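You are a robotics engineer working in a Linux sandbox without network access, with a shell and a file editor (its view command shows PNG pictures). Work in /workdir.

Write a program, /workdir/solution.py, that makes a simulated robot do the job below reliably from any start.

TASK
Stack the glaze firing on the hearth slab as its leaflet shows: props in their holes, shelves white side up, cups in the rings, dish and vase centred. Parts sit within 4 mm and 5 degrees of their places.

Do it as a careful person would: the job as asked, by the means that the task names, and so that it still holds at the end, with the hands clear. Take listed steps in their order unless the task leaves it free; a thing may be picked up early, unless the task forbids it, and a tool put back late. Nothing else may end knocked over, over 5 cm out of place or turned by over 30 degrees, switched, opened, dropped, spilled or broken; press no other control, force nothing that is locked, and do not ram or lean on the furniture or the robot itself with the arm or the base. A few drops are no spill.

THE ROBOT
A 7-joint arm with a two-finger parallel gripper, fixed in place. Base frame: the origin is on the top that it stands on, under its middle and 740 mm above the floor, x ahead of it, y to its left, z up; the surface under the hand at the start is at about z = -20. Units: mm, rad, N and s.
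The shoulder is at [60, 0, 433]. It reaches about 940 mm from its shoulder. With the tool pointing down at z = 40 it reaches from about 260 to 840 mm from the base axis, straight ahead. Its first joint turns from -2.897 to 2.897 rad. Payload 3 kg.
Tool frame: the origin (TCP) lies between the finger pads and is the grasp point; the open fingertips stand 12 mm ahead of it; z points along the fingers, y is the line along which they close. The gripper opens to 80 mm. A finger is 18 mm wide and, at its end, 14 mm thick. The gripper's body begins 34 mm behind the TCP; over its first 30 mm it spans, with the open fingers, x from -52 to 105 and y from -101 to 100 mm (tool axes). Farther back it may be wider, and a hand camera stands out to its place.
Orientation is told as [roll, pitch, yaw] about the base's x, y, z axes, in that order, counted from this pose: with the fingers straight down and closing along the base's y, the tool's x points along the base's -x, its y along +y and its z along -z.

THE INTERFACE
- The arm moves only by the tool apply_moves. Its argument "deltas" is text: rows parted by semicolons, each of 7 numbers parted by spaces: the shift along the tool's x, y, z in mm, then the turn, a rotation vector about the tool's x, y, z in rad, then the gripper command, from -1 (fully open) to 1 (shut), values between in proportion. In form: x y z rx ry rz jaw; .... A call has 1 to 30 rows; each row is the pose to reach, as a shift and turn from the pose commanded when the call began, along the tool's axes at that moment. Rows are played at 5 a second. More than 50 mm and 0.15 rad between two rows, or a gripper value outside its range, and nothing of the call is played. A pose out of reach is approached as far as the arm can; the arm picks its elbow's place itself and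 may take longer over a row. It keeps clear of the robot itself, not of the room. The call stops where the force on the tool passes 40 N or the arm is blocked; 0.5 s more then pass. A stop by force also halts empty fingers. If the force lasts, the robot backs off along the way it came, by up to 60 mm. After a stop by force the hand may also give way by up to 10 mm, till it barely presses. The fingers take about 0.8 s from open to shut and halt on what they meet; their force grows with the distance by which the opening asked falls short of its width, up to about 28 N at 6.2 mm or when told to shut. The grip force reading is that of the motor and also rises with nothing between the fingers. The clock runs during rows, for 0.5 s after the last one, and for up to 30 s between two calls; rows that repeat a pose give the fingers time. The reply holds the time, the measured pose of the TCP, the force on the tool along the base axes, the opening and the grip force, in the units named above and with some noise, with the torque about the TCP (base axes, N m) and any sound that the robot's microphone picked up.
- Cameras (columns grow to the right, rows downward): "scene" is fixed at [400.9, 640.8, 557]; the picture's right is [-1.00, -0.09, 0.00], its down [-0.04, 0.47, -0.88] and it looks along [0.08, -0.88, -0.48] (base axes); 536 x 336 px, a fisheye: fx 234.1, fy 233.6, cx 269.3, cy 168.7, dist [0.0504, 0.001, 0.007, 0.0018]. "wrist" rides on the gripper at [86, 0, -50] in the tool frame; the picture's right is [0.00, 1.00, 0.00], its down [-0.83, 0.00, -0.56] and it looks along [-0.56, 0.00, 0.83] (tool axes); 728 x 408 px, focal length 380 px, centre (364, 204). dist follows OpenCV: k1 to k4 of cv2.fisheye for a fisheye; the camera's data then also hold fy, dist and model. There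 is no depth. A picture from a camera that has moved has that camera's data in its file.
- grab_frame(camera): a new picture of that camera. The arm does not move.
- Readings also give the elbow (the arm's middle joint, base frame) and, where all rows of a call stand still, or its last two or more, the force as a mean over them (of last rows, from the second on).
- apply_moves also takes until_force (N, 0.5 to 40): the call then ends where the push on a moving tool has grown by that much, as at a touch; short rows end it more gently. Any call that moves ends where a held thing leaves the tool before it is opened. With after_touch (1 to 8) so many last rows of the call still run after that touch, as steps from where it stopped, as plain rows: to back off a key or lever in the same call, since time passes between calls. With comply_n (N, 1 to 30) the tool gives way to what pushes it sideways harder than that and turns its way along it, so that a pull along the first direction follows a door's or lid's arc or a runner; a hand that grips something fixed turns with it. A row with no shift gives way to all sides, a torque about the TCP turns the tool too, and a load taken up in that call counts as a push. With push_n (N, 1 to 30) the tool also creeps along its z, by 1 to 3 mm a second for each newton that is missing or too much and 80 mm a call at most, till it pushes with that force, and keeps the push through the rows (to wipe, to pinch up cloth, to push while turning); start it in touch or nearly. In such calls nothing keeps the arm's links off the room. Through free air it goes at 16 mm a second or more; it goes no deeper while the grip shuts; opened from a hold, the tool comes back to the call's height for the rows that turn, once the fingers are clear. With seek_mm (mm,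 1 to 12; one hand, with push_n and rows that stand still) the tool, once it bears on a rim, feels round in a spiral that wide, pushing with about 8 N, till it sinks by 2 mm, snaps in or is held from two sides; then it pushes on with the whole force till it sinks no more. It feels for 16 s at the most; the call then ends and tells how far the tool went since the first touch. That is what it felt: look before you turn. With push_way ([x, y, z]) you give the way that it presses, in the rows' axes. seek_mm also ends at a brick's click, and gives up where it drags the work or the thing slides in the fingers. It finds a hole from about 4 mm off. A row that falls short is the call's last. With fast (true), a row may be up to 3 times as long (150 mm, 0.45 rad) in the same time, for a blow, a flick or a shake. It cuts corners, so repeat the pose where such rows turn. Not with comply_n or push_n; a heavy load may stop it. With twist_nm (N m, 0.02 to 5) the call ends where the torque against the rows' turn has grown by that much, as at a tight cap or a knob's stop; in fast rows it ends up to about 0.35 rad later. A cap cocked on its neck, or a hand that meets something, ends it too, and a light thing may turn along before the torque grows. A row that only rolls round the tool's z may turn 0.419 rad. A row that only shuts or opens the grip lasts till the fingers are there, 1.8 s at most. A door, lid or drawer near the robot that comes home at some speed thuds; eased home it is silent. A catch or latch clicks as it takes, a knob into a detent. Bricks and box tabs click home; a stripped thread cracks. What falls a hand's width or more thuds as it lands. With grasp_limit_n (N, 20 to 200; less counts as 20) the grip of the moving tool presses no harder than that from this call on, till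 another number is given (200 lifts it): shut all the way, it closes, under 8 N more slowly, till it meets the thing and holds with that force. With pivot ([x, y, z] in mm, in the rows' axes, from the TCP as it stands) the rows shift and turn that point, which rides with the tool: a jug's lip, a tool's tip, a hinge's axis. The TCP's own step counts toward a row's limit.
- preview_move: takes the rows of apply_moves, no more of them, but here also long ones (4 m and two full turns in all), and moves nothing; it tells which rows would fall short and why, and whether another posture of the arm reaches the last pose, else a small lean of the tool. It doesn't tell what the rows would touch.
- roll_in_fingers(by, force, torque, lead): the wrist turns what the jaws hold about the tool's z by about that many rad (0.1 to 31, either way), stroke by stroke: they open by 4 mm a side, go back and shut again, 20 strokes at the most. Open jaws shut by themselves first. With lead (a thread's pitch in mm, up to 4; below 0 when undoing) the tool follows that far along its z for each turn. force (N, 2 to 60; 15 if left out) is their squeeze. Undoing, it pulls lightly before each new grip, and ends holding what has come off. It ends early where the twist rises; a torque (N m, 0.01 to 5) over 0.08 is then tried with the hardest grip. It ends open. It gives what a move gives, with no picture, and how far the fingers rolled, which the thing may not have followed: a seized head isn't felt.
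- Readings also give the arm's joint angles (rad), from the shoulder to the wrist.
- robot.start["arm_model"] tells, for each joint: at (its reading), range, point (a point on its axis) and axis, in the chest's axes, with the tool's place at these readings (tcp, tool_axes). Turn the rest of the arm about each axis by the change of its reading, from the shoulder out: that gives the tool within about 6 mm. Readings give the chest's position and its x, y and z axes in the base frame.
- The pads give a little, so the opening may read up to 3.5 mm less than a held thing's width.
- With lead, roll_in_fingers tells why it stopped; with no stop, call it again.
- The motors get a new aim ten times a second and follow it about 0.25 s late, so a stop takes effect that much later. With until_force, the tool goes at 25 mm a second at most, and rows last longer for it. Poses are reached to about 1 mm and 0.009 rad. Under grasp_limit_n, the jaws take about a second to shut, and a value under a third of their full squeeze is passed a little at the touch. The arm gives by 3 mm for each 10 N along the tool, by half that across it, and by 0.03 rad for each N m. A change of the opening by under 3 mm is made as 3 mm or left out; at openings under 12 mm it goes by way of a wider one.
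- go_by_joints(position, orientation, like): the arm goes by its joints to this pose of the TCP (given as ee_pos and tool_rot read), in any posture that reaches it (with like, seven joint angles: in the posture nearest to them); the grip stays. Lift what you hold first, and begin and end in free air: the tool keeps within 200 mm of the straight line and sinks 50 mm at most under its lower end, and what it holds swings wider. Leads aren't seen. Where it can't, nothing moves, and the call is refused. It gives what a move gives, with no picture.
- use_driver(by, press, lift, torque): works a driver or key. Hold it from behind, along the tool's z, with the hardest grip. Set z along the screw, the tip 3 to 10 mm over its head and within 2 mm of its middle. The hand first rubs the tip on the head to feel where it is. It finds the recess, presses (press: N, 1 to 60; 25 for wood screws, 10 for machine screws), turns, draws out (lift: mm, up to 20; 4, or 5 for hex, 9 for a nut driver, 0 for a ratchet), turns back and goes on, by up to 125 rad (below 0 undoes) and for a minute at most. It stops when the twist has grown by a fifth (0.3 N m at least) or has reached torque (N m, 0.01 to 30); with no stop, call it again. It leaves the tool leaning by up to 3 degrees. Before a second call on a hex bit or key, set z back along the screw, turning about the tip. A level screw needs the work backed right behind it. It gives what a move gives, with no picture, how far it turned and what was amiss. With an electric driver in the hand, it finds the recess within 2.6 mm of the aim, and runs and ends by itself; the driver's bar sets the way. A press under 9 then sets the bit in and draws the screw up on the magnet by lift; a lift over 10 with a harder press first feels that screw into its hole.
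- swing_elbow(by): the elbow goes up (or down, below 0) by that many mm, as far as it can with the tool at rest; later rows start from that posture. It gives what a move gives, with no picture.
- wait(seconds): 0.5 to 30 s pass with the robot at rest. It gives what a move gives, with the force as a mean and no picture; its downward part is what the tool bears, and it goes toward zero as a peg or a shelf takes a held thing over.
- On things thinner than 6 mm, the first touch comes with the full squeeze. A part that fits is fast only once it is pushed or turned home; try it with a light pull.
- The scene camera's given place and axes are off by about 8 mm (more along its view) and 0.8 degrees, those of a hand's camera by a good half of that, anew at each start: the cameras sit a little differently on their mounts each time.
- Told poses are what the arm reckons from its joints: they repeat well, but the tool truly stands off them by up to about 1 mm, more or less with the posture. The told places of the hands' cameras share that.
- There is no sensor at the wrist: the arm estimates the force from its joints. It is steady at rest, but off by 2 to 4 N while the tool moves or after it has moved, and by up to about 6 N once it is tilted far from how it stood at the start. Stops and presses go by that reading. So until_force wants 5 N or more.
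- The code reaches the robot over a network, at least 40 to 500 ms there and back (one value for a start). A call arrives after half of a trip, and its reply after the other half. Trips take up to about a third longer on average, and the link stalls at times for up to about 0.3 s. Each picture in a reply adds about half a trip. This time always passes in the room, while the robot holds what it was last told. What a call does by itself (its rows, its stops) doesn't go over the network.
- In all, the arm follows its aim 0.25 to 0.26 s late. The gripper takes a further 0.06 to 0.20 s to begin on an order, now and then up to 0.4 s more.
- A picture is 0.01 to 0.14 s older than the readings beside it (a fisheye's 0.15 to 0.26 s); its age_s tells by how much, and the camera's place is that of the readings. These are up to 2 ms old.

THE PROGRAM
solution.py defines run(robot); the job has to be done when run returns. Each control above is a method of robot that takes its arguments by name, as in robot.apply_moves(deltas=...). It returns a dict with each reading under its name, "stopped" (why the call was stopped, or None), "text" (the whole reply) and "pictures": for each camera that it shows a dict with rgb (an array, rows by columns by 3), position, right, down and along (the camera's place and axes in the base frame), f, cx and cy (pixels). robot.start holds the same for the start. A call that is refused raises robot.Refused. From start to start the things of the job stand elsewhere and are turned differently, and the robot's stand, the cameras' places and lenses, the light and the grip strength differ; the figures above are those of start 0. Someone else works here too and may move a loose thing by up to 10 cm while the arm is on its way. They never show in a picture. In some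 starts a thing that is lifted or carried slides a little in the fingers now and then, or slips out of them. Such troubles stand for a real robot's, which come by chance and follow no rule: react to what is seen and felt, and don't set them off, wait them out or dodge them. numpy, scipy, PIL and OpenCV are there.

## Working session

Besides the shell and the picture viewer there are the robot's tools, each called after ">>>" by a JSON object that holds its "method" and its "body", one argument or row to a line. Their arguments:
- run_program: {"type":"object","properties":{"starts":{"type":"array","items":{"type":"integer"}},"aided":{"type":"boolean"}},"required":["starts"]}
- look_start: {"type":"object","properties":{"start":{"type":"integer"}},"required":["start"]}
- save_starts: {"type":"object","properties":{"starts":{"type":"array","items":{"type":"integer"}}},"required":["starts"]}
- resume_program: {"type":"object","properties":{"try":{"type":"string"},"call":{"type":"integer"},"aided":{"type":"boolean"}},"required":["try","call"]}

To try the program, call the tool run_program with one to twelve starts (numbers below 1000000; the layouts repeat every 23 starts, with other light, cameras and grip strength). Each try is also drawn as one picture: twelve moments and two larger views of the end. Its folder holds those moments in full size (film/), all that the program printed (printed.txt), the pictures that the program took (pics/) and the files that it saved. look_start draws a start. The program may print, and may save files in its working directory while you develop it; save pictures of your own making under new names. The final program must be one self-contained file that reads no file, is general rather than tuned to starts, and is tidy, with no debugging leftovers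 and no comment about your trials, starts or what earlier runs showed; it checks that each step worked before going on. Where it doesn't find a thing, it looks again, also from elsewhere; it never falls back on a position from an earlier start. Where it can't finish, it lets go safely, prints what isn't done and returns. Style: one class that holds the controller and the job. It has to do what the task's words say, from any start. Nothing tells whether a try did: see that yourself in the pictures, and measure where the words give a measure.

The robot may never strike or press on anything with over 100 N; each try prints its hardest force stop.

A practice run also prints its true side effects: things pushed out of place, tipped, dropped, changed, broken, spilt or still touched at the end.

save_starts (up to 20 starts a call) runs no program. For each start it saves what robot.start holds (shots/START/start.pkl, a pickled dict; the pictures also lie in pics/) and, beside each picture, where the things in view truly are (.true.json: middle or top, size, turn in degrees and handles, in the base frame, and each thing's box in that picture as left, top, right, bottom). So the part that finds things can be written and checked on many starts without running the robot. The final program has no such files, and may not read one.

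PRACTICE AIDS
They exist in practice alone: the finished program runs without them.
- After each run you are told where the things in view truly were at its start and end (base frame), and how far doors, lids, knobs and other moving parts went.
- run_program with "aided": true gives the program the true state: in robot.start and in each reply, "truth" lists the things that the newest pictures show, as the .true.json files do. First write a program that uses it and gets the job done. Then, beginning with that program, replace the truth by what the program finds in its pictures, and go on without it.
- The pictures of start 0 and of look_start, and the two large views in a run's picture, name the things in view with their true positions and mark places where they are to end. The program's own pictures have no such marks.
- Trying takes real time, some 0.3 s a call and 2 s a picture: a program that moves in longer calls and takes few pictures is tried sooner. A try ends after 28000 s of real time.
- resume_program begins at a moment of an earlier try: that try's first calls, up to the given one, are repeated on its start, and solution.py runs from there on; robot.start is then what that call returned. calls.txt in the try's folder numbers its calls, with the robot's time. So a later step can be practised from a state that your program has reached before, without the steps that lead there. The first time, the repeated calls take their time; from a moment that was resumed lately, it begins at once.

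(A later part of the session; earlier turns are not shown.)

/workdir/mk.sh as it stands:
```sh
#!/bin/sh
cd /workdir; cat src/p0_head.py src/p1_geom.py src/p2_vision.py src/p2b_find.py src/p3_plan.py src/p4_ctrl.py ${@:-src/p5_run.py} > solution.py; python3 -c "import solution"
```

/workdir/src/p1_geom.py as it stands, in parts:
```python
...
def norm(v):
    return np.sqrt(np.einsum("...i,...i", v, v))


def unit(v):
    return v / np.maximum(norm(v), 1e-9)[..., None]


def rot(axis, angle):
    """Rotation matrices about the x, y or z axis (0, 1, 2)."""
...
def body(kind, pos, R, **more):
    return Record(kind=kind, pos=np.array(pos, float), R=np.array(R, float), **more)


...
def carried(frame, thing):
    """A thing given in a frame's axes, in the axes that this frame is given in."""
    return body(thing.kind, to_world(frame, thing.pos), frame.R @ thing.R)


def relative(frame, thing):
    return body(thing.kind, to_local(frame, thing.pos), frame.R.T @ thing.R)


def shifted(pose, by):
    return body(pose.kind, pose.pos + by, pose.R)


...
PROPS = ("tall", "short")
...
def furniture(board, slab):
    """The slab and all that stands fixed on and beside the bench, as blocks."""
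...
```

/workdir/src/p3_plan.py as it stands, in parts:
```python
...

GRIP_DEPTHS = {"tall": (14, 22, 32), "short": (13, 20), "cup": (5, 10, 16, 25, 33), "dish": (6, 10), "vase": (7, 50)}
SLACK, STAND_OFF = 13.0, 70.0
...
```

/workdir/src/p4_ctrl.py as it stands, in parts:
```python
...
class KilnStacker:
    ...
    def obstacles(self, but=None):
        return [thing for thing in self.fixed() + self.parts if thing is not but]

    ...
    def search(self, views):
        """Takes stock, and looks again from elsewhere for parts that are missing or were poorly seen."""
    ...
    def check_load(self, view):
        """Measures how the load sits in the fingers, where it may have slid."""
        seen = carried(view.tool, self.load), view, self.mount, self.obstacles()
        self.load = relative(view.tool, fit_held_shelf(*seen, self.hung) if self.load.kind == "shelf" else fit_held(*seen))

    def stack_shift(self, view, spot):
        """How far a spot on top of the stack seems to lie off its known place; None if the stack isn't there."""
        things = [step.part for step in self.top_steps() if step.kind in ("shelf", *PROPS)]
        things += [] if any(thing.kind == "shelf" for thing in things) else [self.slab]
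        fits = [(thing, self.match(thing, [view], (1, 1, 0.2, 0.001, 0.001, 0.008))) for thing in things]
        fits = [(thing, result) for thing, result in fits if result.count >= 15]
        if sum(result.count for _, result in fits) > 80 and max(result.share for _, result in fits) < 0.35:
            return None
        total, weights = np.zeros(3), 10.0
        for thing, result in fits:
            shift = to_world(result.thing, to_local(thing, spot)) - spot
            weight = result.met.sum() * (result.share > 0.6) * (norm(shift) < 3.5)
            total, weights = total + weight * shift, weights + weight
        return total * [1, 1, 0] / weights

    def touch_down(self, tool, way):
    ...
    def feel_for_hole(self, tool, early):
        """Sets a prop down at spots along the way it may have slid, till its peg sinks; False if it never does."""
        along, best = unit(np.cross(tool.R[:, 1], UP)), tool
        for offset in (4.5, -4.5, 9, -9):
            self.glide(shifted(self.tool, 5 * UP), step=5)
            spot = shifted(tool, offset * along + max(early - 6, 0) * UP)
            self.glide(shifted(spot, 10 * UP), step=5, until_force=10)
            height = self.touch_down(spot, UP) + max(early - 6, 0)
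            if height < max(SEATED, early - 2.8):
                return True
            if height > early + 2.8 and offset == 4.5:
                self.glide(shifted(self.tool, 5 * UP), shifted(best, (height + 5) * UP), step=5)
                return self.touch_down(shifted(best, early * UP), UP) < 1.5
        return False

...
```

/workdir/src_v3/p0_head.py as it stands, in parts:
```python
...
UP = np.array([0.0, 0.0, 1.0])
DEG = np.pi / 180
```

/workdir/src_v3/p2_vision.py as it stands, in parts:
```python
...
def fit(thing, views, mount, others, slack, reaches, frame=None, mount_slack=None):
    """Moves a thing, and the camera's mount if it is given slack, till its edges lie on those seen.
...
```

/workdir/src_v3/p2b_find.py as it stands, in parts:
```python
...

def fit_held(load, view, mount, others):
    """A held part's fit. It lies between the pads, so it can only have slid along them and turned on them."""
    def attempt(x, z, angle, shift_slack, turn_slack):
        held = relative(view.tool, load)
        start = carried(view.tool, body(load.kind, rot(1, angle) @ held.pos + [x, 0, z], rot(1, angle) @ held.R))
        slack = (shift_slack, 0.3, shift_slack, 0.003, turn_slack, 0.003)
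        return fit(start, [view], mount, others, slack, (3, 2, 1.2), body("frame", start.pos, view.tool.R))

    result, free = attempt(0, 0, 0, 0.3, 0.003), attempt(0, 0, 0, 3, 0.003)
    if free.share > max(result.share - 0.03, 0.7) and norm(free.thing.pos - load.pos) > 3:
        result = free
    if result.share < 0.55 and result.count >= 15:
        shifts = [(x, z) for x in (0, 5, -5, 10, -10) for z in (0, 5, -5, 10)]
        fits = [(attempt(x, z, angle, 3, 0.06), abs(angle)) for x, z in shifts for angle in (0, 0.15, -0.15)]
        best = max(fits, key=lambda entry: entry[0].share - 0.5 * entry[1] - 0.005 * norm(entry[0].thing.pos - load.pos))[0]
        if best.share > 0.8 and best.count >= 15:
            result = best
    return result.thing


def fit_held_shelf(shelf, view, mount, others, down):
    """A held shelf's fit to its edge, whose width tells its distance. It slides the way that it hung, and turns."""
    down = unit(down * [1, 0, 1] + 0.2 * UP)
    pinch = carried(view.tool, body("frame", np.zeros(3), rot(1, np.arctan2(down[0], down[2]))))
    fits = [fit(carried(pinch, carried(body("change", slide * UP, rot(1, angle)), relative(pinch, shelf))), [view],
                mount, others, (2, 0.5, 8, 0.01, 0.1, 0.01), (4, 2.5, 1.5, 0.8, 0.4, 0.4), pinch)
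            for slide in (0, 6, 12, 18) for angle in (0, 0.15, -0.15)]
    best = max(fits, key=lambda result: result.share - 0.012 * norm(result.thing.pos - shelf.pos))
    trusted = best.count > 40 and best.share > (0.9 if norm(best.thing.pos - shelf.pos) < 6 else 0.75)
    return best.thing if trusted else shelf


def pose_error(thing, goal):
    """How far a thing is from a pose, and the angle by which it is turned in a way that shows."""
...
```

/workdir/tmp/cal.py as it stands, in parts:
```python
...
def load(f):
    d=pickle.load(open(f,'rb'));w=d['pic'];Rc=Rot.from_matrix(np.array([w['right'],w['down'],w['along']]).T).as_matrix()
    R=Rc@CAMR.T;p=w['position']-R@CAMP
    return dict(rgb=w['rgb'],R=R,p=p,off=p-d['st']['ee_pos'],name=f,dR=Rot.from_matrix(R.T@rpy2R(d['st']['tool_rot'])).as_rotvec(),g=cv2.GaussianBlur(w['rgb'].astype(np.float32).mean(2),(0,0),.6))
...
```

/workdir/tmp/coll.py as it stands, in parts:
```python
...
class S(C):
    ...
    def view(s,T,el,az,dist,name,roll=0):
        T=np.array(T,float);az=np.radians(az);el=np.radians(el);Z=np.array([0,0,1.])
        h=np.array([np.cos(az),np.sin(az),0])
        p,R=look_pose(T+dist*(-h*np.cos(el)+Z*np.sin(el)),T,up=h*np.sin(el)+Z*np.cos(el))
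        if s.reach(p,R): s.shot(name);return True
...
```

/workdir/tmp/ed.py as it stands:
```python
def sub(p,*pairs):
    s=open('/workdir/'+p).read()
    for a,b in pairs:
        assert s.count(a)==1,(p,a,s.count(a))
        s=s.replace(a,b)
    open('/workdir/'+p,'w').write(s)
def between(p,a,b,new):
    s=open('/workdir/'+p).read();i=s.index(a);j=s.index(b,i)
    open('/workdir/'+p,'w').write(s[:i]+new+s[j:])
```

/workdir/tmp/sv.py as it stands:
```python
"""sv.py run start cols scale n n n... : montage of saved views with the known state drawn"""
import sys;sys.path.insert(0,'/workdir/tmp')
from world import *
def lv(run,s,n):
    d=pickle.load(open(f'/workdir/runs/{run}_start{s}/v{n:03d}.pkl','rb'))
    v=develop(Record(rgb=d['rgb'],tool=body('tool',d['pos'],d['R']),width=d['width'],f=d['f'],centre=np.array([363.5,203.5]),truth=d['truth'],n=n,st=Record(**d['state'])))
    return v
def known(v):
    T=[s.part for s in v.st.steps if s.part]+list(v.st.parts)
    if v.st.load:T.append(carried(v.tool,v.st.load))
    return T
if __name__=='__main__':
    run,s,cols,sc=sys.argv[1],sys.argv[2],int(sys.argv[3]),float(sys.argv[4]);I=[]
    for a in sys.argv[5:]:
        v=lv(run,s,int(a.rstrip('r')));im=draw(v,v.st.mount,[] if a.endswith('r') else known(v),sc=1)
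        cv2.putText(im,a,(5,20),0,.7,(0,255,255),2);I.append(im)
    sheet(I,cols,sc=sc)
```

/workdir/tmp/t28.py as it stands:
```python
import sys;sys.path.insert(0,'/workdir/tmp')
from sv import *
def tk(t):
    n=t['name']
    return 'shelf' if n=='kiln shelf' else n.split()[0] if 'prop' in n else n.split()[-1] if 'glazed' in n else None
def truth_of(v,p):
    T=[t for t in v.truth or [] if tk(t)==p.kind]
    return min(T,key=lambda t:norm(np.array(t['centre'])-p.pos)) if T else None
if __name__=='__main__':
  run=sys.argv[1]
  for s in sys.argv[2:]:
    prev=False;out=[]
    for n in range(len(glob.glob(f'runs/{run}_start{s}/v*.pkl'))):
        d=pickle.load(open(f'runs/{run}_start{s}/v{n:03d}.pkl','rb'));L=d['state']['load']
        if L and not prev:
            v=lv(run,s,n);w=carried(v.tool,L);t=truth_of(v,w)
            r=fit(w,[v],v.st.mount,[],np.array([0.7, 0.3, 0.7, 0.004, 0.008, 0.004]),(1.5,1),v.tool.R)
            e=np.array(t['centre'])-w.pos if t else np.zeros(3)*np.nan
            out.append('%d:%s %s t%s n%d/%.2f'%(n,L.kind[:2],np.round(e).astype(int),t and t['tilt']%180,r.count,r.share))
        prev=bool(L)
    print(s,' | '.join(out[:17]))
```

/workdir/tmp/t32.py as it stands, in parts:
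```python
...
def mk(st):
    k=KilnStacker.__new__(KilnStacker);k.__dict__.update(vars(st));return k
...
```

```bash
cd /workdir; export OMP_NUM_THREADS=1; cat > tmp/t45.py <<'E'
import sys;sys.path.insert(0,'/workdir/tmp')
from t28 import *
D=pickle.load(open('tmp/held.pkl','rb'));out=[]
part=int(sys.argv[1])
for d in D[part::2]:
    if d['c']>2 or d['run']=='016' and d['s']=='9': continue
    v=lv(d['run'],d['s'],d['n']);O=furniture(v.st.board,v.st.slab)+known(v)[:-1];m=v.st.mount
    pinch=unit(d['hung']*[1,0,1]);row=dict(d);row['fits']={}
    for slide in (-15,-10,-5,0,5,10,15):
        L=shifted(d['L0'],slide*pinch);w=carried(v.tool,L);fr=body('frame',w.pos,v.tool.R)
        for nm,sl in (('t',(.3,.3,.3,.003,.003,.003)),('f',(1.5,.3,3,.003,.01,.003))):
            r=fit(w,[v],m,O,sl,(3,2,1.2),fr)
            row['fits'][slide,nm]=(r.share,r.count,(r.thing.pos-d['t']['centre'])@v.tool.R,r.met.sum())
    out.append(row)
pickle.dump(out,open(f'tmp/heldfits{part}.pkl','wb'))
E
(python3 tmp/t45.py 0 & python3 tmp/t45.py 1; wait); cat > tmp/t46.py <<'E'
import sys;sys.path.insert(0,'/workdir/tmp')
from world import *
R=sum((pickle.load(open(f'tmp/heldfits{p}.pkl','rb')) for p in(0,1)),[])
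G={}
for r in R:
    lean=np.degrees(np.arccos(abs(r['L0'].R[2,2])));key=(r['L0'].kind,'top' if lean<25 else 'side','slid' if norm(r['e'])>6 else '')
    G.setdefault(key,[]).append(r)
for key,rs in sorted(G.items()):
    print(key,len(rs),'count',np.percentile([r['fits'][0,'t'][1] for r in rs],[0,10,50]))
    for nm in 'tf':
      for s in (-10,0,10):
        a=np.array([r['fits'][s,nm][0] for r in rs]);e=np.array([norm(r['fits'][s,nm][2]) for r in rs])
        print('    ',nm,s,'share',np.percentile(a,[0,5,25,50,75,95,100]),'err',np.percentile(e,[5,50,95]))
E
python3 tmp/t46.py
```

```text
('cup', 'side', '') 64 count [38. 39. 44.]
     t -10 share [0.02 0.08 0.13 0.18 0.38 0.49 0.58] err [ 9.4  10.07 11.4 ]
     t 0 share [0.66 0.67 0.85 0.89 0.91 0.98 1.  ] err [0.61 1.12 2.74]
     t 10 share [0.06 0.1  0.15 0.18 0.22 0.48 0.56] err [ 8.76  9.98 10.75]
     f -10 share [0.05 0.12 0.15 0.22 0.42 0.56 0.91] err [ 7.06  8.69 11.29]
     f 0 share [0.73 0.84 0.88 0.91 0.94 1.   1.  ] err [0.68 1.53 2.99]
     f 10 share [0.09 0.13 0.17 0.2  0.28 0.71 0.76] err [ 7.08  8.98 11.36]
('cup', 'top', '') 152 count [12. 19. 34.]
     t -10 share [0.   0.   0.   0.01 0.04 0.11 0.21] err [ 9.64 10.45 11.26]
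     t 0 share [0.43 0.73 0.91 0.97 1.   1.   1.  ] err [0.41 1.04 1.95]
     t 10 share [0.01 0.05 0.08 0.12 0.15 0.25 0.4 ] err [ 8.86  9.62 10.49]
     f -10 share [0.   0.   0.02 0.12 0.27 0.36 0.61] err [ 6.31  8.67 10.93]
     f 0 share [0.73 0.86 0.96 0.99 1.   1.   1.  ] err [0.49 1.2  2.39]
     f 10 share [0.03 0.07 0.1  0.13 0.18 0.29 0.41] err [ 7.57  9.36 10.88]
('dish', 'side', '') 4 count [ 0.   0.  13.5]
     t -10 share [0.   0.   0.   0.03 0.09 0.17 0.18] err [10.55 10.88 11.22]
     t 0 share [0.   0.   0.   0.24 0.59 0.86 0.93] err [0.9  1.06 1.18]
     t 10 share [0.   0.   0.   0.03 0.08 0.11 0.12] err [8.74 9.16 9.53]
     f -10 share [0.   0.   0.   0.34 0.68 0.69 0.69] err [ 7.76  9.22 11.06]
     f 0 share [0.   0.   0.   0.4  0.83 0.88 0.89] err [0.89 1.1  1.39]
     f 10 share [0.   0.   0.   0.04 0.1  0.13 0.14] err [8.31 8.76 9.36]
('dish', 'top', '') 144 count [ 7. 27. 48.]
     t -10 share [0.   0.04 0.08 0.13 0.2  0.34 0.42] err [ 8.31 10.5  11.26]
     t 0 share [0.04 0.59 0.81 0.95 1.   1.   1.  ] err [0.53 1.26 2.1 ]
     t 10 share [0.   0.04 0.07 0.12 0.21 0.35 0.44] err [ 8.84  9.62 11.67]
     f -10 share [0.04 0.09 0.19 0.27 0.36 0.51 1.  ] err [ 6.11  9.04 10.78]
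     f 0 share [0.31 0.92 0.98 1.   1.   1.   1.  ] err [0.59 1.5  2.74]
     f 10 share [0.02 0.04 0.08 0.13 0.27 0.4  0.46] err [ 7.59  9.54 11.82]
('dish', 'top', 'slid') 2 count [60. 60. 60.]
     t -10 share [0.43 0.44 0.46 0.48 0.5  0.52 0.52] err [20.33 20.63 20.93]
     t 0 share [0.26 0.27 0.27 0.27 0.28 0.28 0.28] err [10.14 10.51 10.87]
     t 10 share [0.72 0.72 0.72 0.72 0.72 0.73 0.73] err [1.33 1.49 1.64]
     f -10 share [0.47 0.48 0.49 0.51 0.52 0.53 0.54] err [20.62 20.98 21.34]
     f 0 share [0.4  0.4  0.4  0.41 0.41 0.41 0.41] err [11.48 11.91 12.33]
     f 10 share [0.8  0.8  0.81 0.82 0.83 0.84 0.84] err [1.68 1.89 2.09]
('short', 'side', '') 62 count [ 0.  8. 31.]
     t -10 share [0.05 0.12 0.24 0.28 0.35 0.48 0.57] err [ 9.38 10.23 12.08]
     t 0 share [0.   0.   0.45 0.69 0.94 1.   1.  ] err [0.54 1.19 2.7 ]
     t 10 share [0.   0.   0.08 0.14 0.2  0.64 0.74] err [ 8.11  9.92 10.87]
     f -10 share [0.08 0.21 0.25 0.33 0.41 0.58 0.64] err [ 7.36  9.7  11.86]
     f 0 share [0.   0.   0.88 0.96 1.   1.   1.  ] err [0.56 1.27 3.02]
     f 10 share [0.   0.   0.09 0.17 0.26 0.62 0.73] err [ 8.07  9.64 11.42]
('short', 'top', '') 94 count [20.  22.  28.5]
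     t -10 share [0.   0.09 0.27 0.33 0.37 0.43 0.51] err [ 9.45  9.99 10.71]
     t 0 share [0.18 0.43 0.89 0.98 1.   1.   1.  ] err [0.33 0.91 1.53]
     t 10 share [0.05 0.13 0.28 0.33 0.44 0.54 0.62] err [ 9.38 10.1  10.59]
     f -10 share [0.06 0.09 0.29 0.35 0.41 0.47 0.58] err [ 7.56  9.   10.59]
     f 0 share [0.41 0.89 0.96 1.   1.   1.   1.  ] err [0.4  0.91 1.53]
     f 10 share [0.08 0.23 0.31 0.36 0.46 0.54 0.64] err [ 8.68 10.36 11.97]
('short', 'top', 'slid') 4 count [29.  29.  36.5]
     t -10 share [0.14 0.16 0.21 0.32 0.42 0.44 0.44] err [20.5  20.85 21.18]
     t 0 share [0.45 0.45 0.45 0.47 0.49 0.51 0.52] err [10.7  10.87 11.27]
     t 10 share [0.96 0.96 0.96 0.97 0.97 0.97 0.97] err [0.73 1.1  1.53]
     f -10 share [0.2  0.2  0.21 0.28 0.38 0.42 0.44] err [20.17 20.82 21.12]
     f 0 share [0.48 0.49 0.5  0.5  0.51 0.52 0.52] err [10.54 11.26 12.66]
     f 10 share [0.96 0.96 0.97 0.98 0.98 0.99 1.  ] err [0.23 0.58 0.72]
('tall', 'side', '') 78 count [12.  16.1 37. ]
     t -10 share [0.07 0.13 0.22 0.3  0.37 0.53 0.63] err [ 9.46 10.28 11.69]
     t 0 share [0.14 0.25 0.76 0.96 0.99 1.   1.  ] err [0.35 1.09 2.62]
     t 10 share [0.   0.02 0.07 0.14 0.22 0.33 0.68] err [ 8.74  9.82 10.66]
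     f -10 share [0.15 0.18 0.28 0.36 0.48 0.72 0.97] err [ 4.89  9.72 11.8 ]
     f 0 share [0.29 0.83 0.95 0.98 1.   1.   1.  ] err [0.56 1.25 2.35]
     f 10 share [0.04 0.07 0.12 0.2  0.35 0.63 0.7 ] err [ 7.11  9.49 11.29]
('tall', 'top', '') 112 count [33. 35. 41.]
     t -10 share [0.09 0.44 0.65 0.66 0.67 0.71 0.76] err [ 9.5  10.02 10.58]
     t 0 share [0.26 0.81 0.95 1.   1.   1.   1.  ] err [0.31 0.79 1.74]
     t 10 share [0.03 0.41 0.52 0.56 0.61 0.7  0.77] err [ 9.53 10.07 10.56]
     f -10 share [0.05 0.46 0.63 0.65 0.68 0.73 0.77] err [ 7.48  9.11 10.25]
     f 0 share [0.28 0.95 0.99 1.   1.   1.   1.  ] err [0.43 0.91 1.71]
     f 10 share [0.17 0.45 0.52 0.56 0.65 0.73 0.79] err [ 8.93 10.47 11.85]
('tall', 'top', 'slid') 2 count [44. 44. 44.]
     t -10 share [0.66 0.66 0.67 0.68 0.69 0.69 0.7 ] err [21.09 21.25 21.4 ]
     t 0 share [0.68 0.68 0.68 0.68 0.68 0.68 0.68] err [10.97 11.15 11.33]
     t 10 share [0.8  0.81 0.83 0.85 0.87 0.89 0.89] err [1.31 1.41 1.51]
     f -10 share [0.65 0.65 0.67 0.69 0.71 0.72 0.73] err [18.98 19.8  20.62]
     f 0 share [0.7  0.7  0.72 0.75 0.77 0.79 0.79] err [10.61 10.7  10.79]
     f 10 share [0.98 0.99 0.99 0.99 0.99 0.99 1.  ] err [1.27 1.3  1.33]
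('vase', 'side', '') 4 count [58.  58.  58.5]
     t -10 share [0.24 0.24 0.25 0.26 0.26 0.27 0.28] err [8.87 9.1  9.71]
     t 0 share [0.78 0.78 0.79 0.85 0.9  0.9  0.9 ] err [0.6  1.55 1.85]
     t 10 share [0.07 0.07 0.07 0.09 0.11 0.12 0.12] err [10.27 11.04 11.17]
     f -10 share [0.24 0.24 0.25 0.27 0.29 0.32 0.33] err [7.24 8.32 8.63]
     f 0 share [0.97 0.97 0.98 0.99 1.   1.   1.  ] err [0.89 1.54 2.45]
     f 10 share [0.15 0.16 0.17 0.18 0.19 0.2  0.21] err [7.57 9.04 9.88]
('vase', 'top', '') 36 count [56.  60.5 67.5]
     t -10 share [0.16 0.19 0.24 0.27 0.31 0.33 0.34] err [ 9.08  9.66 10.24]
     t 0 share [0.75 0.8  0.85 0.89 0.93 1.   1.  ] err [0.4  0.75 1.52]
     t 10 share [0.1  0.11 0.14 0.17 0.2  0.32 0.39] err [ 9.9  10.39 10.91]
     f -10 share [0.19 0.22 0.27 0.3  0.35 0.88 0.98] err [1.88 7.52 9.3 ]
     f 0 share [0.82 0.83 0.94 0.97 0.98 1.   1.  ] err [0.38 1.01 1.53]
     f 10 share [0.12 0.13 0.18 0.21 0.27 0.37 0.48] err [ 8.19  9.68 10.89]/workdir/tmp/t46.py:6: RuntimeWarning: invalid value encountered in arccos
  lean=np.degrees(np.arccos(abs(r['L0'].R[2,2])));key=(r['L0'].kind,'top' if lean<25 else 'side','slid' if norm(r['e'])>6 else '')
```

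```bash
cd /workdir; export OMP_NUM_THREADS=1; n=$(grep -n "choose_move move vase" runs/018_start42/log.txt | tail -1 | cut -d: -f1); sed -n "$((n-22)),\$p" runs/018_start42/log.txt | cut -c1-200; ls runs/018_start42 | grep -v "^v\|^state"
```

```text
> inspect_stack
 > look_round [539.02 325.17 147.  ] 270
      #412 t612.0 moves1 [427.1 390.3 145.9] w80.0 F [-2.8 -0.1 -3. ]   
      #413 t614.1 joints [440.  379.4 301.7] w80.0 F [-0.8 -0.4 -1.8]  dq0.04 
      #414 t615.2 wait [439.9 379.8 301.5] w80.0 F [-1.  -0.2 -1.8]   
      pic v91
      #416 t617.9 joints [469.1 323.1 313. ] w80.0 F [-1.   1.9 -1.1]  dq0.04 
      #417 t619.0 wait [468.8 323.3 312.9] w80.0 F [-0.7  2.  -1.4]   
      pic v92
      #419 t621.2 joints [598.2 291.5 330.1] w80.0 F [-1.  -0.5 -2. ]  dq0.04 
      #420 t622.3 wait [598.1 291.4 329.7] w80.0 F [-0.6 -0.7 -1.7]   
      pic v93
 < look_round [v91 v92 v93]
 > search [v91 v92 v93]
    . match slab [-1.2  0.4 -0. ] n76 s0.72 [ 3.8  3.6 12. ]t0
    . match slab [-1.6  0.3 -0. ] n26 s1.00 [ 3.5  3.5 12. ]t0
    . match slab [-0.8  0.2 -0. ] n25 s1.00 [ 4.2  3.3 12. ]t0
    . match slab [ 0.8 -0.1 -0. ] n25 s1.00 [ 5.9  3.1 12. ]t0
    . match shelf [1.7 0.8 0.1] n672 s0.95 [ 1.7 -0.   0.1]t0
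   stock slab slab[539.  325.2  17. ][-0. -0.  1.] placed [('tall', '[ 0.7 -0.   0. ]t0'), ('tall', '[0.8 0.6 0. ]t0'), ('tall', '[0.5 0.  0. ]t0'), ('cup', '[0.6 0.1 0.5]t0'), ('cup', '[0.9 0.7 0.5]t
      vase[904.9 174.9  33. ][0. 0. 1.] s0.83 True [ 0.9 -0.1  0. ]t0
STATE 421 cpu 140
    . choose_move move vase[904.9 174.9  33. ][0. 0. 1.] -> vase[539.  325.2 193. ][0. 0. 1.] cost 3.1 lean 40 1.3s
> take move vase[904.9 174.9  33. ][0. 0. 1.] -> vase[539.  325.2 193. ][0. 0. 1.] cost 3.1 lean 40
      #422 t625.0 moves1 [598.1 291.4 329.7] w48.0 F [-0.5 -0.6 -1.8]   
      #423 t627.9 joints [860.6 166.8 120.5] w48.0 F [-1.9  1.3 -0.7]  dq0.02 
 > sighted_shift vase[904.9 174.9  33. ][0. 0. 1.]
      #424 t628.9 wait [860.7 167.1 120.9] w48.0 F [-2.   1.  -0.7]   
      pic v94
    . match vase [-0.7 -0.6  0. ] n127 s0.66 [ 0.2 -0.6  0. ]t0
 < sighted_shift [-0.73 -0.59  0.03]
      #426 t632.4 moves13 [904.8 174.6  66.8] w48.0 F [-1.1  1.8 -1.4]   
 > sighted_shift vase[904.9 174.9  33. ][0. 0. 1.]
      #427 t633.5 wait [904.4 174.4  66.5] w48.0 F [-1.9  1.3 -1. ]   
      pic v95
    . match vase [-1.3 -1.   0. ] n66 s0.75 [-0.4 -1.1  0. ]t0
 < sighted_shift [-1.29 -1.02  0.02]
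      #429 t634.8 moves1 [904.6 174.4  67.1] w32.4 F [-1.8  1.5  0.3]   
      #430 t635.9 moves3 [903.1 174.3  77.1] w32.4 F [-2.7  1.9 -2.5]   
      #431 t637.3 moves4 [904.4 174.3 122.7] w32.4 F [-2.2  1.5 -1.8]   
> put move vase[904.9 174.9  33. ][0. 0. 1.] -> vase[539.  325.2 193. ][0. 0. 1.] cost 3.1 lean 40 True
 > lower stand tool[539.  325.2 227. ][-0.45  0.45 -0.77] q[ 0.34  0.53  0.09  1.91  0.69  1.1  -2.37] open46 True
      #432 t638.4 joints [891.8 181.3 128. ] w32.4 F [-2.7  1.7 -1.5]  dq0.00 
      #433 t642.0 joints [590.5 318.6 294.7] w32.4 F [-1.   0.6 -1.4]  dq0.03 
      #434 t643.0 joints [538.9 325.6 271.7] w32.4 F [-1.3  0.1 -1.8]  dq0.03 
      #435 t644.1 wait [539.2 325.4 271.7] w32.4 F [-1.3  0.3 -1.8]   
      pic v96
    . fit_held vase[540.5 324.7 236.8][-0.01  0.    1.  ] 0.0s
   load vase[22.6 -0.2 25.7][-0.65  0.   -0.76] change [0.25 0.  ] err [ 1.5 -0.3 -1.2]t1
  > stack_shift v96 [539.02 325.17 193.  ]
    . match shelf [-0.1 -0.   0. ] n53 s0.72 [-0.1 -0.8  0. ]t0
  < stack_shift [-0.09 -0.    0.  ]
      #437 t646.3 moves7 [538.4 325.3 237.6] w32.4 F [-1.   0.8 -1.8]   
      #438 t647.3 wait [538.3 325.3 237.5] w32.4 F [-1.1  0.8 -2. ]   
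      pic v97
    . fit_held vase[539.  324.7 202.8][ 0. -0.  1.] 0.0s
   load vase[22.6 -0.2 25.5][-0.65  0.   -0.76] change [0.13 0.  ] err [ 1.  -0.3 -1.2]t0
  > stack_shift v97 [539.02 325.17 193.  ]
    . match shelf [ 2.5  0.1 -0.3] n83 s0.96 [ 2.5 -0.8 -0.3]t0
  < stack_shift [ 2.18  0.05 -0.  ]
  > touch_down tool[540.6 325.6 227.1][-0.46  0.46 -0.76] [0. 0. 1.]
      #440 t650.1 moves9 [540.3 325.8 227.5] w32.4 F [-1.1 -1.1  2. ] stopped in row 9: the force on the tool changed by as much as was asked; the commanded pose now lies on the row's line, as far alo
  < touch_down 0.419170354589653
 > release 45.50976827008319
      #441 t651.1 moves1 [540.3 325.8 227.4] w45.6 F [-1.3 -1.1  1.7]   
      #442 t652.2 moves3 [549.9 316.6 243. ] w45.6 F [-0.6 -0.8 -0.5]   
      #443 t653.4 moves3 [571.7 293.5 280.5] w45.6 F [-1.1  0.8 -0.8]   
> inspect_stack
 > look_round [539.02 325.17 193.  ] 270
      #444 t654.5 moves1 [571.5 293.6 280.2] w80.0 F [-2.   1.5 -1. ]   
      #445 t657.0 joints [464.8 350.2 364.1] w80.0 F [-1.9  0.8 -0.5]  dq0.15 
      #446 t658.0 wait [464.8 350.2 364.1] w80.0 F [-1.9  0.9 -0.7]   
      pic v98
      #448 t663.3 joints [504.9 317.5 373.3] w80.0 F [-0.5  1.  -1.2]  dq0.05 
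      #449 t664.4 wait [504.9 317.4 373.5] w80.0 F [-0.5  1.1 -1.2]   
      pic v99
      #451 t666.5 joints [597.7 290.6 375.6] w80.0 F [-0.9  0.8 -1.2]  dq0.00 
      #452 t667.5 wait [597.6 290.8 375.8] w80.0 F [-0.9  0.8 -1.2]   
      pic v100
 < look_round [v98 v99 v100]
 > search [v98 v99 v100]
    . match slab [ 0.1  0.1 -0. ] n77 s1.00 [ 5.1  3.3 12. ]t0
    . match slab [-0.   0.2  0. ] n27 s1.00 [ 5.   3.4 12. ]t0
    . match slab [-0.1 -0.1 -0. ] n21 s1.00 [ 4.9  3.1 12. ]t0
    . match slab [ 0.8  0.2 -0. ] n27 s1.00 [ 5.8  3.4 12. ]t0
    . match shelf [1.6 0.7 0.5] n656 s0.94 [ 1.7 -0.1  0.5]t0
    . match vase [2.6 0.5 0.2] n352 s0.79 [ 0.6 -0.3  0.2]t0
   stock slab slab[539.  325.2  17. ][-0. -0.  1.] placed [('tall', '[ 0.7 -0.   0. ]t0'), ('tall', '[0.8 0.6 0. ]t0'), ('tall', '[0.5 0.  0. ]t0'), ('cup', '[0.6 0.1 0.5]t0'), ('cup', '[0.9 0.7 0.5]t
calls.txt
film
film.png
log.txt
pics
printed.txt
solution.py
```

```bash
cd /workdir; export OMP_NUM_THREADS=1; cat > tmp/t47.py <<'E'
# what the sighted shift of the stack does to the placement error
import sys,re;sys.path.insert(0,'/workdir/tmp')
from t32 import *
from t28 import truth_of,tk
import glob
rows=[]
for r in sorted(glob.glob('runs/01[78]_start*')):
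    run,s=r[5:8],r.split('start')[1];L=open(r+'/log.txt').read().split('\n');slabT=None
    for n in range(1,6):
        for t in pickle.load(open(f'{r}/v{n:03d}.pkl','rb'))['truth']:
            if t['name']=='hearth slab': slabT=t
    c=np.array(slabT['centre'])+[3.535,3.535,0]
    for i,l in enumerate(L):
        m=re.search(r'> stack_shift v(\d+) \[(.*)\]',l)
        if not m: continue
        nxt=next((x for x in L[i+1:] if re.search(r'> (stack_shift|touch_down|release|lower)',x)),'')
        v=lv(run,s,int(m.group(1)));k=mk(v.st);spot=np.array(m.group(2).split(),float)
        w=carried(v.tool,k.load);t=truth_of(v,w)
        if not t or norm(w.pos-t['centre'])>4 : continue
        sh=k.stack_shift(v,spot)
        if sh is None: continue
        goal_err=k.slab.pos-c
        sup=[x.part for x in k.steps if x.kind=='shelf' and x.part]
        sup_err=goal_err
        if sup:
            ts=truth_of(v,sup[-1]);goal_err=sup[-1].pos-c
            sup_err=sup[-1].pos-ts['centre'] if ts and norm(sup[-1].pos-ts['centre'])<6 else np.full(3,np.nan)
        rows.append(dict(run=run,s=s,n=v.n,kind=w.kind,low='touch_down' in nxt,sh=sh[:2],e=(t['centre']-w.pos)[:2],g=goal_err[:2],u=sup_err[:2],R=v.tool.R))
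pickle.dump(rows,open('tmp/shifts.pkl','wb'))
E
python3 tmp/t47.py; cat > tmp/t48.py <<'E'
import pickle,numpy as np
np.set_printoptions(precision=2,suppress=True,linewidth=170)
R=pickle.load(open('tmp/shifts.pkl','rb'))
for kind in 'tall cup shelf short dish vase'.split():
  for low in (False,True):
    rs=[r for r in R if r['kind']==kind and r['low']==low]
    sh=np.array([r['sh'] for r in rs]);e=np.array([r['e']+r['u' if kind=='short' else 'g'] for r in rs]);ok=np.isfinite(e).all(1);sh,e=sh[ok],e[ok]
    gain=-(sh*e).sum()/(sh*sh).sum();f=lambda g:np.linalg.norm(e+g*sh,axis=1)
    print(kind,'low' if low else 'high',len(e),'gain %.2f'%gain,'|sh| rms %.2f max %.2f'%(np.sqrt((sh**2).sum(1).mean()),np.linalg.norm(sh,axis=1).max()),'mean e',e.mean(0),*['g%.1f: rms %.2f max %.2f'%(g,np.sqrt((f(g)**2).mean()),f(g).max()) for g in(0,.5,1)])
E
python3 tmp/t48.py
```

```text
tall high 72 gain 0.64 |sh| rms 0.44 max 1.13 mean e [-0.05  0.1 ] g0.0: rms 0.90 max 2.31 g0.5: rms 0.85 max 2.11 g1.0: rms 0.87 max 2.13
tall low 72 gain 1.16 |sh| rms 0.47 max 1.29 mean e [-0.09  0.03] g0.0: rms 0.93 max 2.84 g0.5: rms 0.81 max 2.46 g1.0: rms 0.75 max 2.09
cup high 72 gain 0.60 |sh| rms 0.64 max 2.05 mean e [-0.09  0.01] g0.0: rms 0.89 max 1.92 g0.5: rms 0.81 max 1.61 g1.0: rms 0.84 max 1.91
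cup low 71 gain 0.51 |sh| rms 0.70 max 2.23 mean e [-0.06  0.04] g0.0: rms 0.84 max 2.01 g0.5: rms 0.76 max 1.68 g1.0: rms 0.83 max 2.21
shelf high 38 gain 0.39 |sh| rms 1.07 max 1.72 mean e [-0.38  0.26] g0.0: rms 1.39 max 3.22 g0.5: rms 1.33 max 3.41 g1.0: rms 1.48 max 3.65
shelf low 40 gain 0.50 |sh| rms 1.03 max 1.83 mean e [-0.45 -0.03] g0.0: rms 1.34 max 3.13 g0.5: rms 1.24 max 2.59 g1.0: rms 1.34 max 2.72
short high 66 gain 0.89 |sh| rms 1.18 max 2.57 mean e [-0.74  0.77] g0.0: rms 1.72 max 4.67 g0.5: rms 1.44 max 4.69 g1.0: rms 1.37 max 4.73
short low 65 gain 0.98 |sh| rms 1.19 max 2.69 mean e [-0.84  0.91] g0.0: rms 1.83 max 4.76 g0.5: rms 1.52 max 4.76 g1.0: rms 1.41 max 4.76
dish high 20 gain 0.12 |sh| rms 0.99 max 1.63 mean e [-0.15 -0.21] g0.0: rms 1.00 max 1.82 g0.5: rms 1.07 max 1.82 g1.0: rms 1.33 max 2.29
dish low 20 gain 0.12 |sh| rms 0.82 max 1.54 mean e [ 0.02 -0.04] g0.0: rms 1.05 max 2.78 g0.5: rms 1.10 max 2.65 g1.0: rms 1.27 max 2.53
vase high 19 gain 0.09 |sh| rms 0.98 max 1.48 mean e [-0.26 -0.25] g0.0: rms 0.89 max 1.52 g0.5: rms 0.98 max 1.73 g1.0: rms 1.26 max 2.04
vase low 19 gain -0.01 |sh| rms 1.14 max 2.18 mean e [ 0.04 -0.16] g0.0: rms 0.70 max 1.55 g0.5: rms 0.91 max 1.70 g1.0: rms 1.35 max 2.78
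```

```bash
cd /workdir; export OMP_NUM_THREADS=1; sed -e "s/'u' if kind=='short' else 'g'/'u'/" tmp/t48.py > tmp/t48b.py; python3 tmp/t48b.py | grep "dish\|vase"; python3 - <<'E'
import pickle,numpy as np
np.set_printoptions(precision=2,suppress=True,linewidth=170)
R=pickle.load(open('/workdir/tmp/shifts.pkl','rb'))
for r in R:
    if r['low'] and np.linalg.norm(r['e']+r['u']+r['sh'])>2.3: print(r['run'],r['s'],r['n'],r['kind'],'load',r['e'],'support',r['u'],'shift',r['sh'])
E
```

```text
dish high 20 gain 1.08 |sh| rms 0.99 max 1.63 mean e [-0.66  0.38] g0.0: rms 1.51 max 2.71 g0.5: rms 1.21 max 2.04 g1.0: rms 1.06 max 1.79
dish low 20 gain 1.18 |sh| rms 0.82 max 1.54 mean e [-0.5   0.55] g0.0: rms 1.54 max 2.50 g0.5: rms 1.32 max 2.28 g1.0: rms 1.21 max 2.13
vase high 19 gain 1.09 |sh| rms 0.98 max 1.48 mean e [-0.83 -0.34] g0.0: rms 1.38 max 2.21 g0.5: rms 1.05 max 1.72 g1.0: rms 0.88 max 1.82
vase low 19 gain 0.91 |sh| rms 1.14 max 2.18 mean e [-0.53 -0.26] g0.0: rms 1.26 max 2.18 g0.5: rms 0.85 max 1.34 g1.0: rms 0.71 max 1.41
017 28 69 short load [-1.03  0.21] support [-2.08  3.39] shift [0. 0.]
017 28 77 short load [-0.44  0.13] support [-2.08  3.39] shift [0. 0.]
017 28 93 short load [ 0.18 -0.69] support [-2.08  2.39] shift [0. 0.]
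017 28 126 shelf load [-1.67 -1.15] support [-1.08  2.39] shift [-0.37 -1.32]
017 37 73 short load [-2.24  1.31] support [-0.28  0.69] shift [0.89 0.17]
018 28 77 short load [-0.88 -0.5 ] support [-1.03  2.37] shift [-0.5  -0.25]
018 33 179 shelf load [-2.47  1.4 ] support [ 0.08 -0.23] shift [-0.07 -0.51]
018 41 74 short load [-0.44  0.14] support [-1.38  1.04] shift [-0.99  0.44]
```

```bash
cd /workdir; grep -H "Looking again\|Stopped" runs/01[5-8]_*/printed.txt | cut -c6-150 | awk '{k=$0; c[k]++} END{for(k in c) print c[k], k}' | sort -k2
```

```text
1 016_start1/printed.txt:Looking again: the cup would not go to its place.
1 016_start13/printed.txt:Stopped: there is no way to set the short prop down. Not in place: short prop, short prop, short prop, dish, shelf, vase.
1 016_start3/printed.txt:Looking again: the cup is not where it was.
1 016_start3/printed.txt:Stopped: too many tries went wrong. Not in place: shelf, short prop, short prop, short prop, dish, shelf, vase.
1 016_start7/printed.txt:Looking again: the dish is not between the fingers.
1 016_start7/printed.txt:Stopped: too many tries went wrong. Not in place: shelf, short prop, short prop, short prop, dish, shelf, vase.
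3 016_start9/printed.txt:Looking again: the dish is not between the fingers.
1 016_start9/printed.txt:Looking again: the dish is not where it was.
1 016_start9/printed.txt:Stopped: too many tries went wrong. Not in place: dish, shelf, vase.
1 017_start25/printed.txt:Looking again: the cup is not between the fingers.
1 017_start29/printed.txt:Looking again: the tall prop slipped out of the fingers.
1 017_start29/printed.txt:Stopped: there is no way to set the shelf down. Not in place: shelf, vase.
1 017_start33/printed.txt:Looking again: the cup slipped out of the fingers.
5 017_start33/printed.txt:Looking again: there is no way to bring a tall prop to its place.
1 017_start33/printed.txt:Stopped: dev limit. Not in place: tall prop, tall prop, tall prop, cup, cup, cup, shelf, short prop, short prop, short pr
1 017_start34/printed.txt:Looking again: the cup slipped out of the fingers.
1 017_start34/printed.txt:Looking again: the shelf slipped out of the fingers.
15 017_start42/printed.txt:Looking again: there is no way to bring a cup to its place.
1 017_start42/printed.txt:Stopped: too many tries went wrong. Not in place: cup, shelf, short prop, short prop, short prop, dish, shelf, vase.
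5 017_start45/printed.txt:Looking again: there is no way to bring a tall prop to its place.
1 017_start45/printed.txt:Stopped: dev limit. Not in place: tall prop, tall prop, tall prop, cup, cup, cup, shelf, short prop, short prop, short pr
1 018_start28/printed.txt:Looking again: the short prop slipped out of the fingers.
1 018_start33/printed.txt:Looking again: the cup is not where it was.
3 018_start33/printed.txt:Looking again: the cup slipped out of the fingers.
1 018_start33/printed.txt:Looking again: the shelf would not go to its place.
1 018_start33/printed.txt:Stopped: dev limit. Not in place: short prop, short prop, short prop, dish, shelf, vase.
1 018_start39/printed.txt:Looking again: the cup slipped out of the fingers.
1 018_start39/printed.txt:Looking again: the vase is not where it was.
1 018_start44/printed.txt:Looking again: the tall prop would not go to its place.
1 018_start45/printed.txt:Looking again: the short prop slipped out of the fingers.
```

```bash
cd /workdir; grep -n -B9 "slipped out" runs/018_start33/log.txt | grep -v "match\|sighted\|pic v" | cut -c1-210 | head -60
```

```text
331-      #164 t248.6 moves12 [742.7  -3.3  22.8] w57.8 F [-3.3 -0.4 -0.9]   
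333-      #165 t249.7 wait [742.6  -3.2  22.9] w57.8 F [-3.1 -0.3 -0.9]   
337-      #167 t251.6 moves1 [742.5  -3.2  22.8] w42.8 F [-3.1 -0.2 -0.7]   
338-      #168 t252.8 moves3 [743.6  -3.9  34.2] w42.8 F [-2.3 -0.8 -1.7]   
339-      #169 t254.2 moves4 [742.5  -2.2  77.6] w22.2 F [-1.2  0.4 -0.5] stopped in row 4: the held thing left the tool; the commanded pose is now the measured one  
340: ! take Setback('the cup slipped out of the fingers')
--
574-      #263 t405.2 moves1 [691.1 149.9  22.6] w43.0 F [-1.6  0.3  0.5]   
575-      #264 t406.4 moves3 [691.7 148.6  34. ] w43.0 F [-2.1 -0.5 -1.2]   
576-      #265 t407.8 moves4 [691.3 149.9  78.3] w43.0 F [-1.5 -2.2  0.6]   
577-> put move cup[691.4 149.2  12.5][0. 0. 1.] -> cup[641.2 286.8  37.5][0. 0. 1.] cost 0.4 lean 0 True
578- > lower stand tool[641.2 286.8  48. ][ 0.  0. -1.] q[ 0.41  0.94  0.05  1.7  -0.08  0.5  -1.32] open55 True
579-      #266 t409.1 joints [711.9 165.5 128.3] w0.0 F [-1.5 -0.9  0.9] the held thing left the tool; the commanded pose is now the measured one dq0.01 
580:  ! lower Setback('the cup slipped out of the fingers')
581: ! put Setback('the cup slipped out of the fingers')
--
1591-      #699 t1399.2 moves13 [425.6 292.2  12.2] w58.0 F [-1.4 -0.6 -1.3]   
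1593-      #700 t1400.3 wait [425.6 292.1  12.3] w58.0 F [-1.4 -0.5 -1.4]   
1597-      #702 t1402.2 moves1 [425.6 292.1  12.2] w43.0 F [-1.2 -0.4 -1.2]   
1598-      #703 t1403.4 moves3 [427.1 291.9  23.7] w43.0 F [-1.4 -0.7 -2.3]   
1599-      #704 t1404.8 moves4 [425.8 292.2  67.8] w26.8 F [-0.8 -0.5 -1.7] stopped in row 4: the held thing left the tool; the commanded pose is now the measured one  
1600: ! take Setback('the cup slipped out of the fingers')
```

```bash
cd /workdir; export OMP_NUM_THREADS=1; cat > tmp/e2.py <<'E'
import sys;sys.path.insert(0,'/workdir/tmp')
from ed import *
sub('src/p3_plan.py',('"cup": (5, 10, 16, 25, 33)','"cup": (16, 10, 5, 25, 33)'))
between('src/p2b_find.py','def fit_held(','def fit_held_shelf','''def fit_held(load, view, mount, others, downs):
    """A held round part's fit. It can only have slid along the pads, most likely one of the ways given, and turned."""
    def attempt(shift, angle=0.0, slack=(3, 0.3, 3, 0.003, 0.01, 0.003)):
        start = carried(view.tool, carried(body("change", shift, rot(1, angle)), relative(view.tool, load)))
        result = fit(start, [view], mount, others, slack, (3, 2, 1.2), body("frame", start.pos, view.tool.R))
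        result.merit = (result.share - 0.5 * abs(angle) - 0.005 * norm(result.thing.pos - load.pos)) * (result.count >= 15)
        return result

    best = unmoved = attempt(np.zeros(3))
    if unmoved.share < 0.88:
        best = max((attempt(slide * unit(down * [1, 0, 1])) for down in downs for slide in (6, 10, 14)),
                   key=lambda result: result.merit)
    if max(best.share, unmoved.share) < 0.7:
        best = max((attempt([x, 0, z], angle, (3, 0.3, 3, 0.003, 0.06, 0.003)) for x in (0, 5, -5, 10, -10)
                    for z in (0, 5, -5, 10) for angle in (0, 0.15, -0.15)), key=lambda result: result.merit)
    best = best if best.merit > unmoved.merit + 0.08 else unmoved
    moved = norm(best.thing.pos - load.pos) > 3 or pose_error(best.thing, load)[1] > 3 * DEG
    return best.thing if moved and best.merit > 0.72 else load


''')
sub('src/p4_ctrl.py',
('''        seen = carried(view.tool, self.load), view, self.mount, self.obstacles()
        self.load = relative(view.tool, fit_held_shelf(*seen, self.hung) if self.load.kind == "shelf" else fit_held(*seen))
''','''        seen = carried(view.tool, self.load), view, self.mount, self.obstacles()
        if self.load.kind == "shelf":
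            self.load = relative(view.tool, fit_held_shelf(*seen, self.hung))
        else:
            self.load = relative(view.tool, fit_held(*seen, (self.hung, -view.tool.R[2])))
'''),
('''            if height > early + 2.8 and offset == 4.5:
''','''            if height > early + 2.8 and early > 7:
'''),
('''        return total * [1, 1, 0] / weights
''','''        return total * [1, 1, 0] / weights * (1 if self.load.kind in ("shelf", *PROPS) else 0.5)
'''))
E
python3 tmp/e2.py; ./mk.sh; cat > tmp/t49.py <<'E'
import sys;sys.path.insert(0,'/workdir/tmp')
from t28 import *
D=pickle.load(open('tmp/held.pkl','rb'));out=[]
part=int(sys.argv[1])
for d in D[part::2]:
    if d['c']>2 or d['run']=='016' and d['s']=='9': continue
    v=lv(d['run'],d['s'],d['n']);O=furniture(v.st.board,v.st.slab)+known(v)[:-1];m=v.st.mount
    row=dict(d);row['res']={};downs=(d['hung'],-v.tool.R[2])
    for nm,off in (('null',0*UP),('hung',-10.7*unit(downs[0]*[1,0,1])),('down',-10.7*unit(downs[1]*[1,0,1]))):
        if nm!='null' and norm(d['e'])>6 or nm=='down' and downs[0]@downs[1]>.95: continue
        w=carried(v.tool,shifted(d['L0'],off));t=time.time();r=fit_held(w,v,m,O,downs)
        row['res'][nm]=((r.pos-d['t']['centre'])@v.tool.R,r is not w,time.time()-t,pose_error(r,w)[1])
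    out.append(row)
pickle.dump(out,open(f'tmp/heldres{part}.pkl','wb'))
E
cat > tmp/t50.py <<'E'
import sys;sys.path.insert(0,'/workdir/tmp')
from world import *
R=sum((pickle.load(open(f'tmp/heldres{p}.pkl','rb')) for p in(0,1)),[])
G={}
for r in R:
    lean=np.degrees(np.arccos(min(1,abs(r['L0'].R[2,2]))));key=(r['L0'].kind,'top' if lean<25 else 'side','slid' if norm(r['e'])>6 else '')
    G.setdefault(key,[]).append(r)
for key,rs in sorted(G.items()):
    o=[]
    for nm in ('null','hung','down'):
        a=[r['res'][nm] for r in rs if nm in r['res']]
        if a: e=np.array([norm(x[0]) for x in a]);o.append('%s n%d chg%d >3:%d >5:%d med%.1f'%(nm,len(a),sum(x[1] for x in a),(e>3).sum(),(e>5).sum(),np.median(e)))
    print(key,' | '.join(o))
for r in R:
    x=r['res']['null']
    if x[1] and norm(r['e'])<6: print(r['run'],r['s'],r['n'],r['L0'].kind,'was',-r['e'],'now',x[0],'turn %.1f'%(x[3]/DEG))
E
(python3 tmp/t49.py 0 & python3 tmp/t49.py 1; wait); python3 tmp/t50.py
```

```text
('cup', 'side', '') null n62 chg2 >3:2 >5:0 med1.2 | hung n62 chg60 >3:21 >5:2 med2.5 | down n18 chg18 >3:4 >5:0 med1.8
('cup', 'top', '') null n154 chg1 >3:1 >5:0 med1.1 | hung n154 chg152 >3:8 >5:2 med1.3
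('dish', 'side', '') null n4 chg0 >3:0 >5:0 med1.1 | hung n4 chg1 >3:3 >5:3 med11.3 | down n4 chg2 >3:2 >5:2 med6.9
('dish', 'top', '') null n144 chg2 >3:1 >5:0 med1.3 | hung n144 chg141 >3:10 >5:3 med1.7
('dish', 'top', 'slid') null n2 chg2 >3:0 >5:0 med1.9
('short', 'side', '') null n62 chg2 >3:0 >5:0 med1.2 | hung n62 chg51 >3:13 >5:11 med1.5 | down n62 chg54 >3:12 >5:10 med1.4
('short', 'top', '') null n94 chg2 >3:2 >5:2 med0.9 | hung n94 chg90 >3:5 >5:4 med1.0
('short', 'top', 'slid') null n4 chg4 >3:0 >5:0 med0.6
('tall', 'side', '') null n78 chg1 >3:0 >5:0 med1.0 | hung n78 chg72 >3:10 >5:8 med1.3 | down n62 chg56 >3:11 >5:8 med1.4
('tall', 'top', '') null n112 chg0 >3:0 >5:0 med0.9 | hung n112 chg110 >3:2 >5:2 med0.9 | down n4 chg4 >3:0 >5:0 med0.5
('tall', 'top', 'slid') null n2 chg2 >3:0 >5:0 med1.3
('vase', 'side', '') null n4 chg0 >3:0 >5:0 med1.5 | hung n4 chg4 >3:0 >5:0 med1.6
('vase', 'top', '') null n36 chg0 >3:0 >5:0 med0.9 | hung n36 chg36 >3:0 >5:0 med1.1
017 34 36 cup was [-0.67 -1.25  0.22] now [ 1.63 -1.27 -1.8 ] turn 0.1
017 34 87 short was [-0.28  1.85 -0.4 ] now [-6.7   1.6   5.55] turn 4.3
018 43 85 dish was [-0.64 -0.32  0.69] now [ 1.22 -0.64 -2.14] turn 0.5
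018 45 78 short was [ 2.41 -0.41 -0.89] now [-1.07  0.12  0.5 ] turn 0.1
016 1 134 dish was [ 0.73  0.22 -0.61] now [-2.07  0.45  2.2 ] turn 0.3
017 25 22 tall was [-0.03  0.74 -1.88] now [-1.65  0.59  1.48] turn 0.3
017 34 37 cup was [-0.19 -0.71  0.62] now [ 2.16 -0.76 -1.38] turn 0.1
017 34 88 short was [ 0.05  1.11 -0.28] now [-5.83  0.78  4.9 ] turn 3.3
017 37 72 short was [ 0.91 -0.58 -2.19] now [-0.11 -0.67 -0.38] turn 4.3
018 28 50 cup was [-1.09  1.34 -0.7 ] now [-3.4   1.32  1.8 ] turn 0.0
```

```bash
cd /workdir; export OMP_NUM_THREADS=1; python3 tmp/sv.py 017 34 2 1 86 87 88 87r
```

```text
(no output)
```

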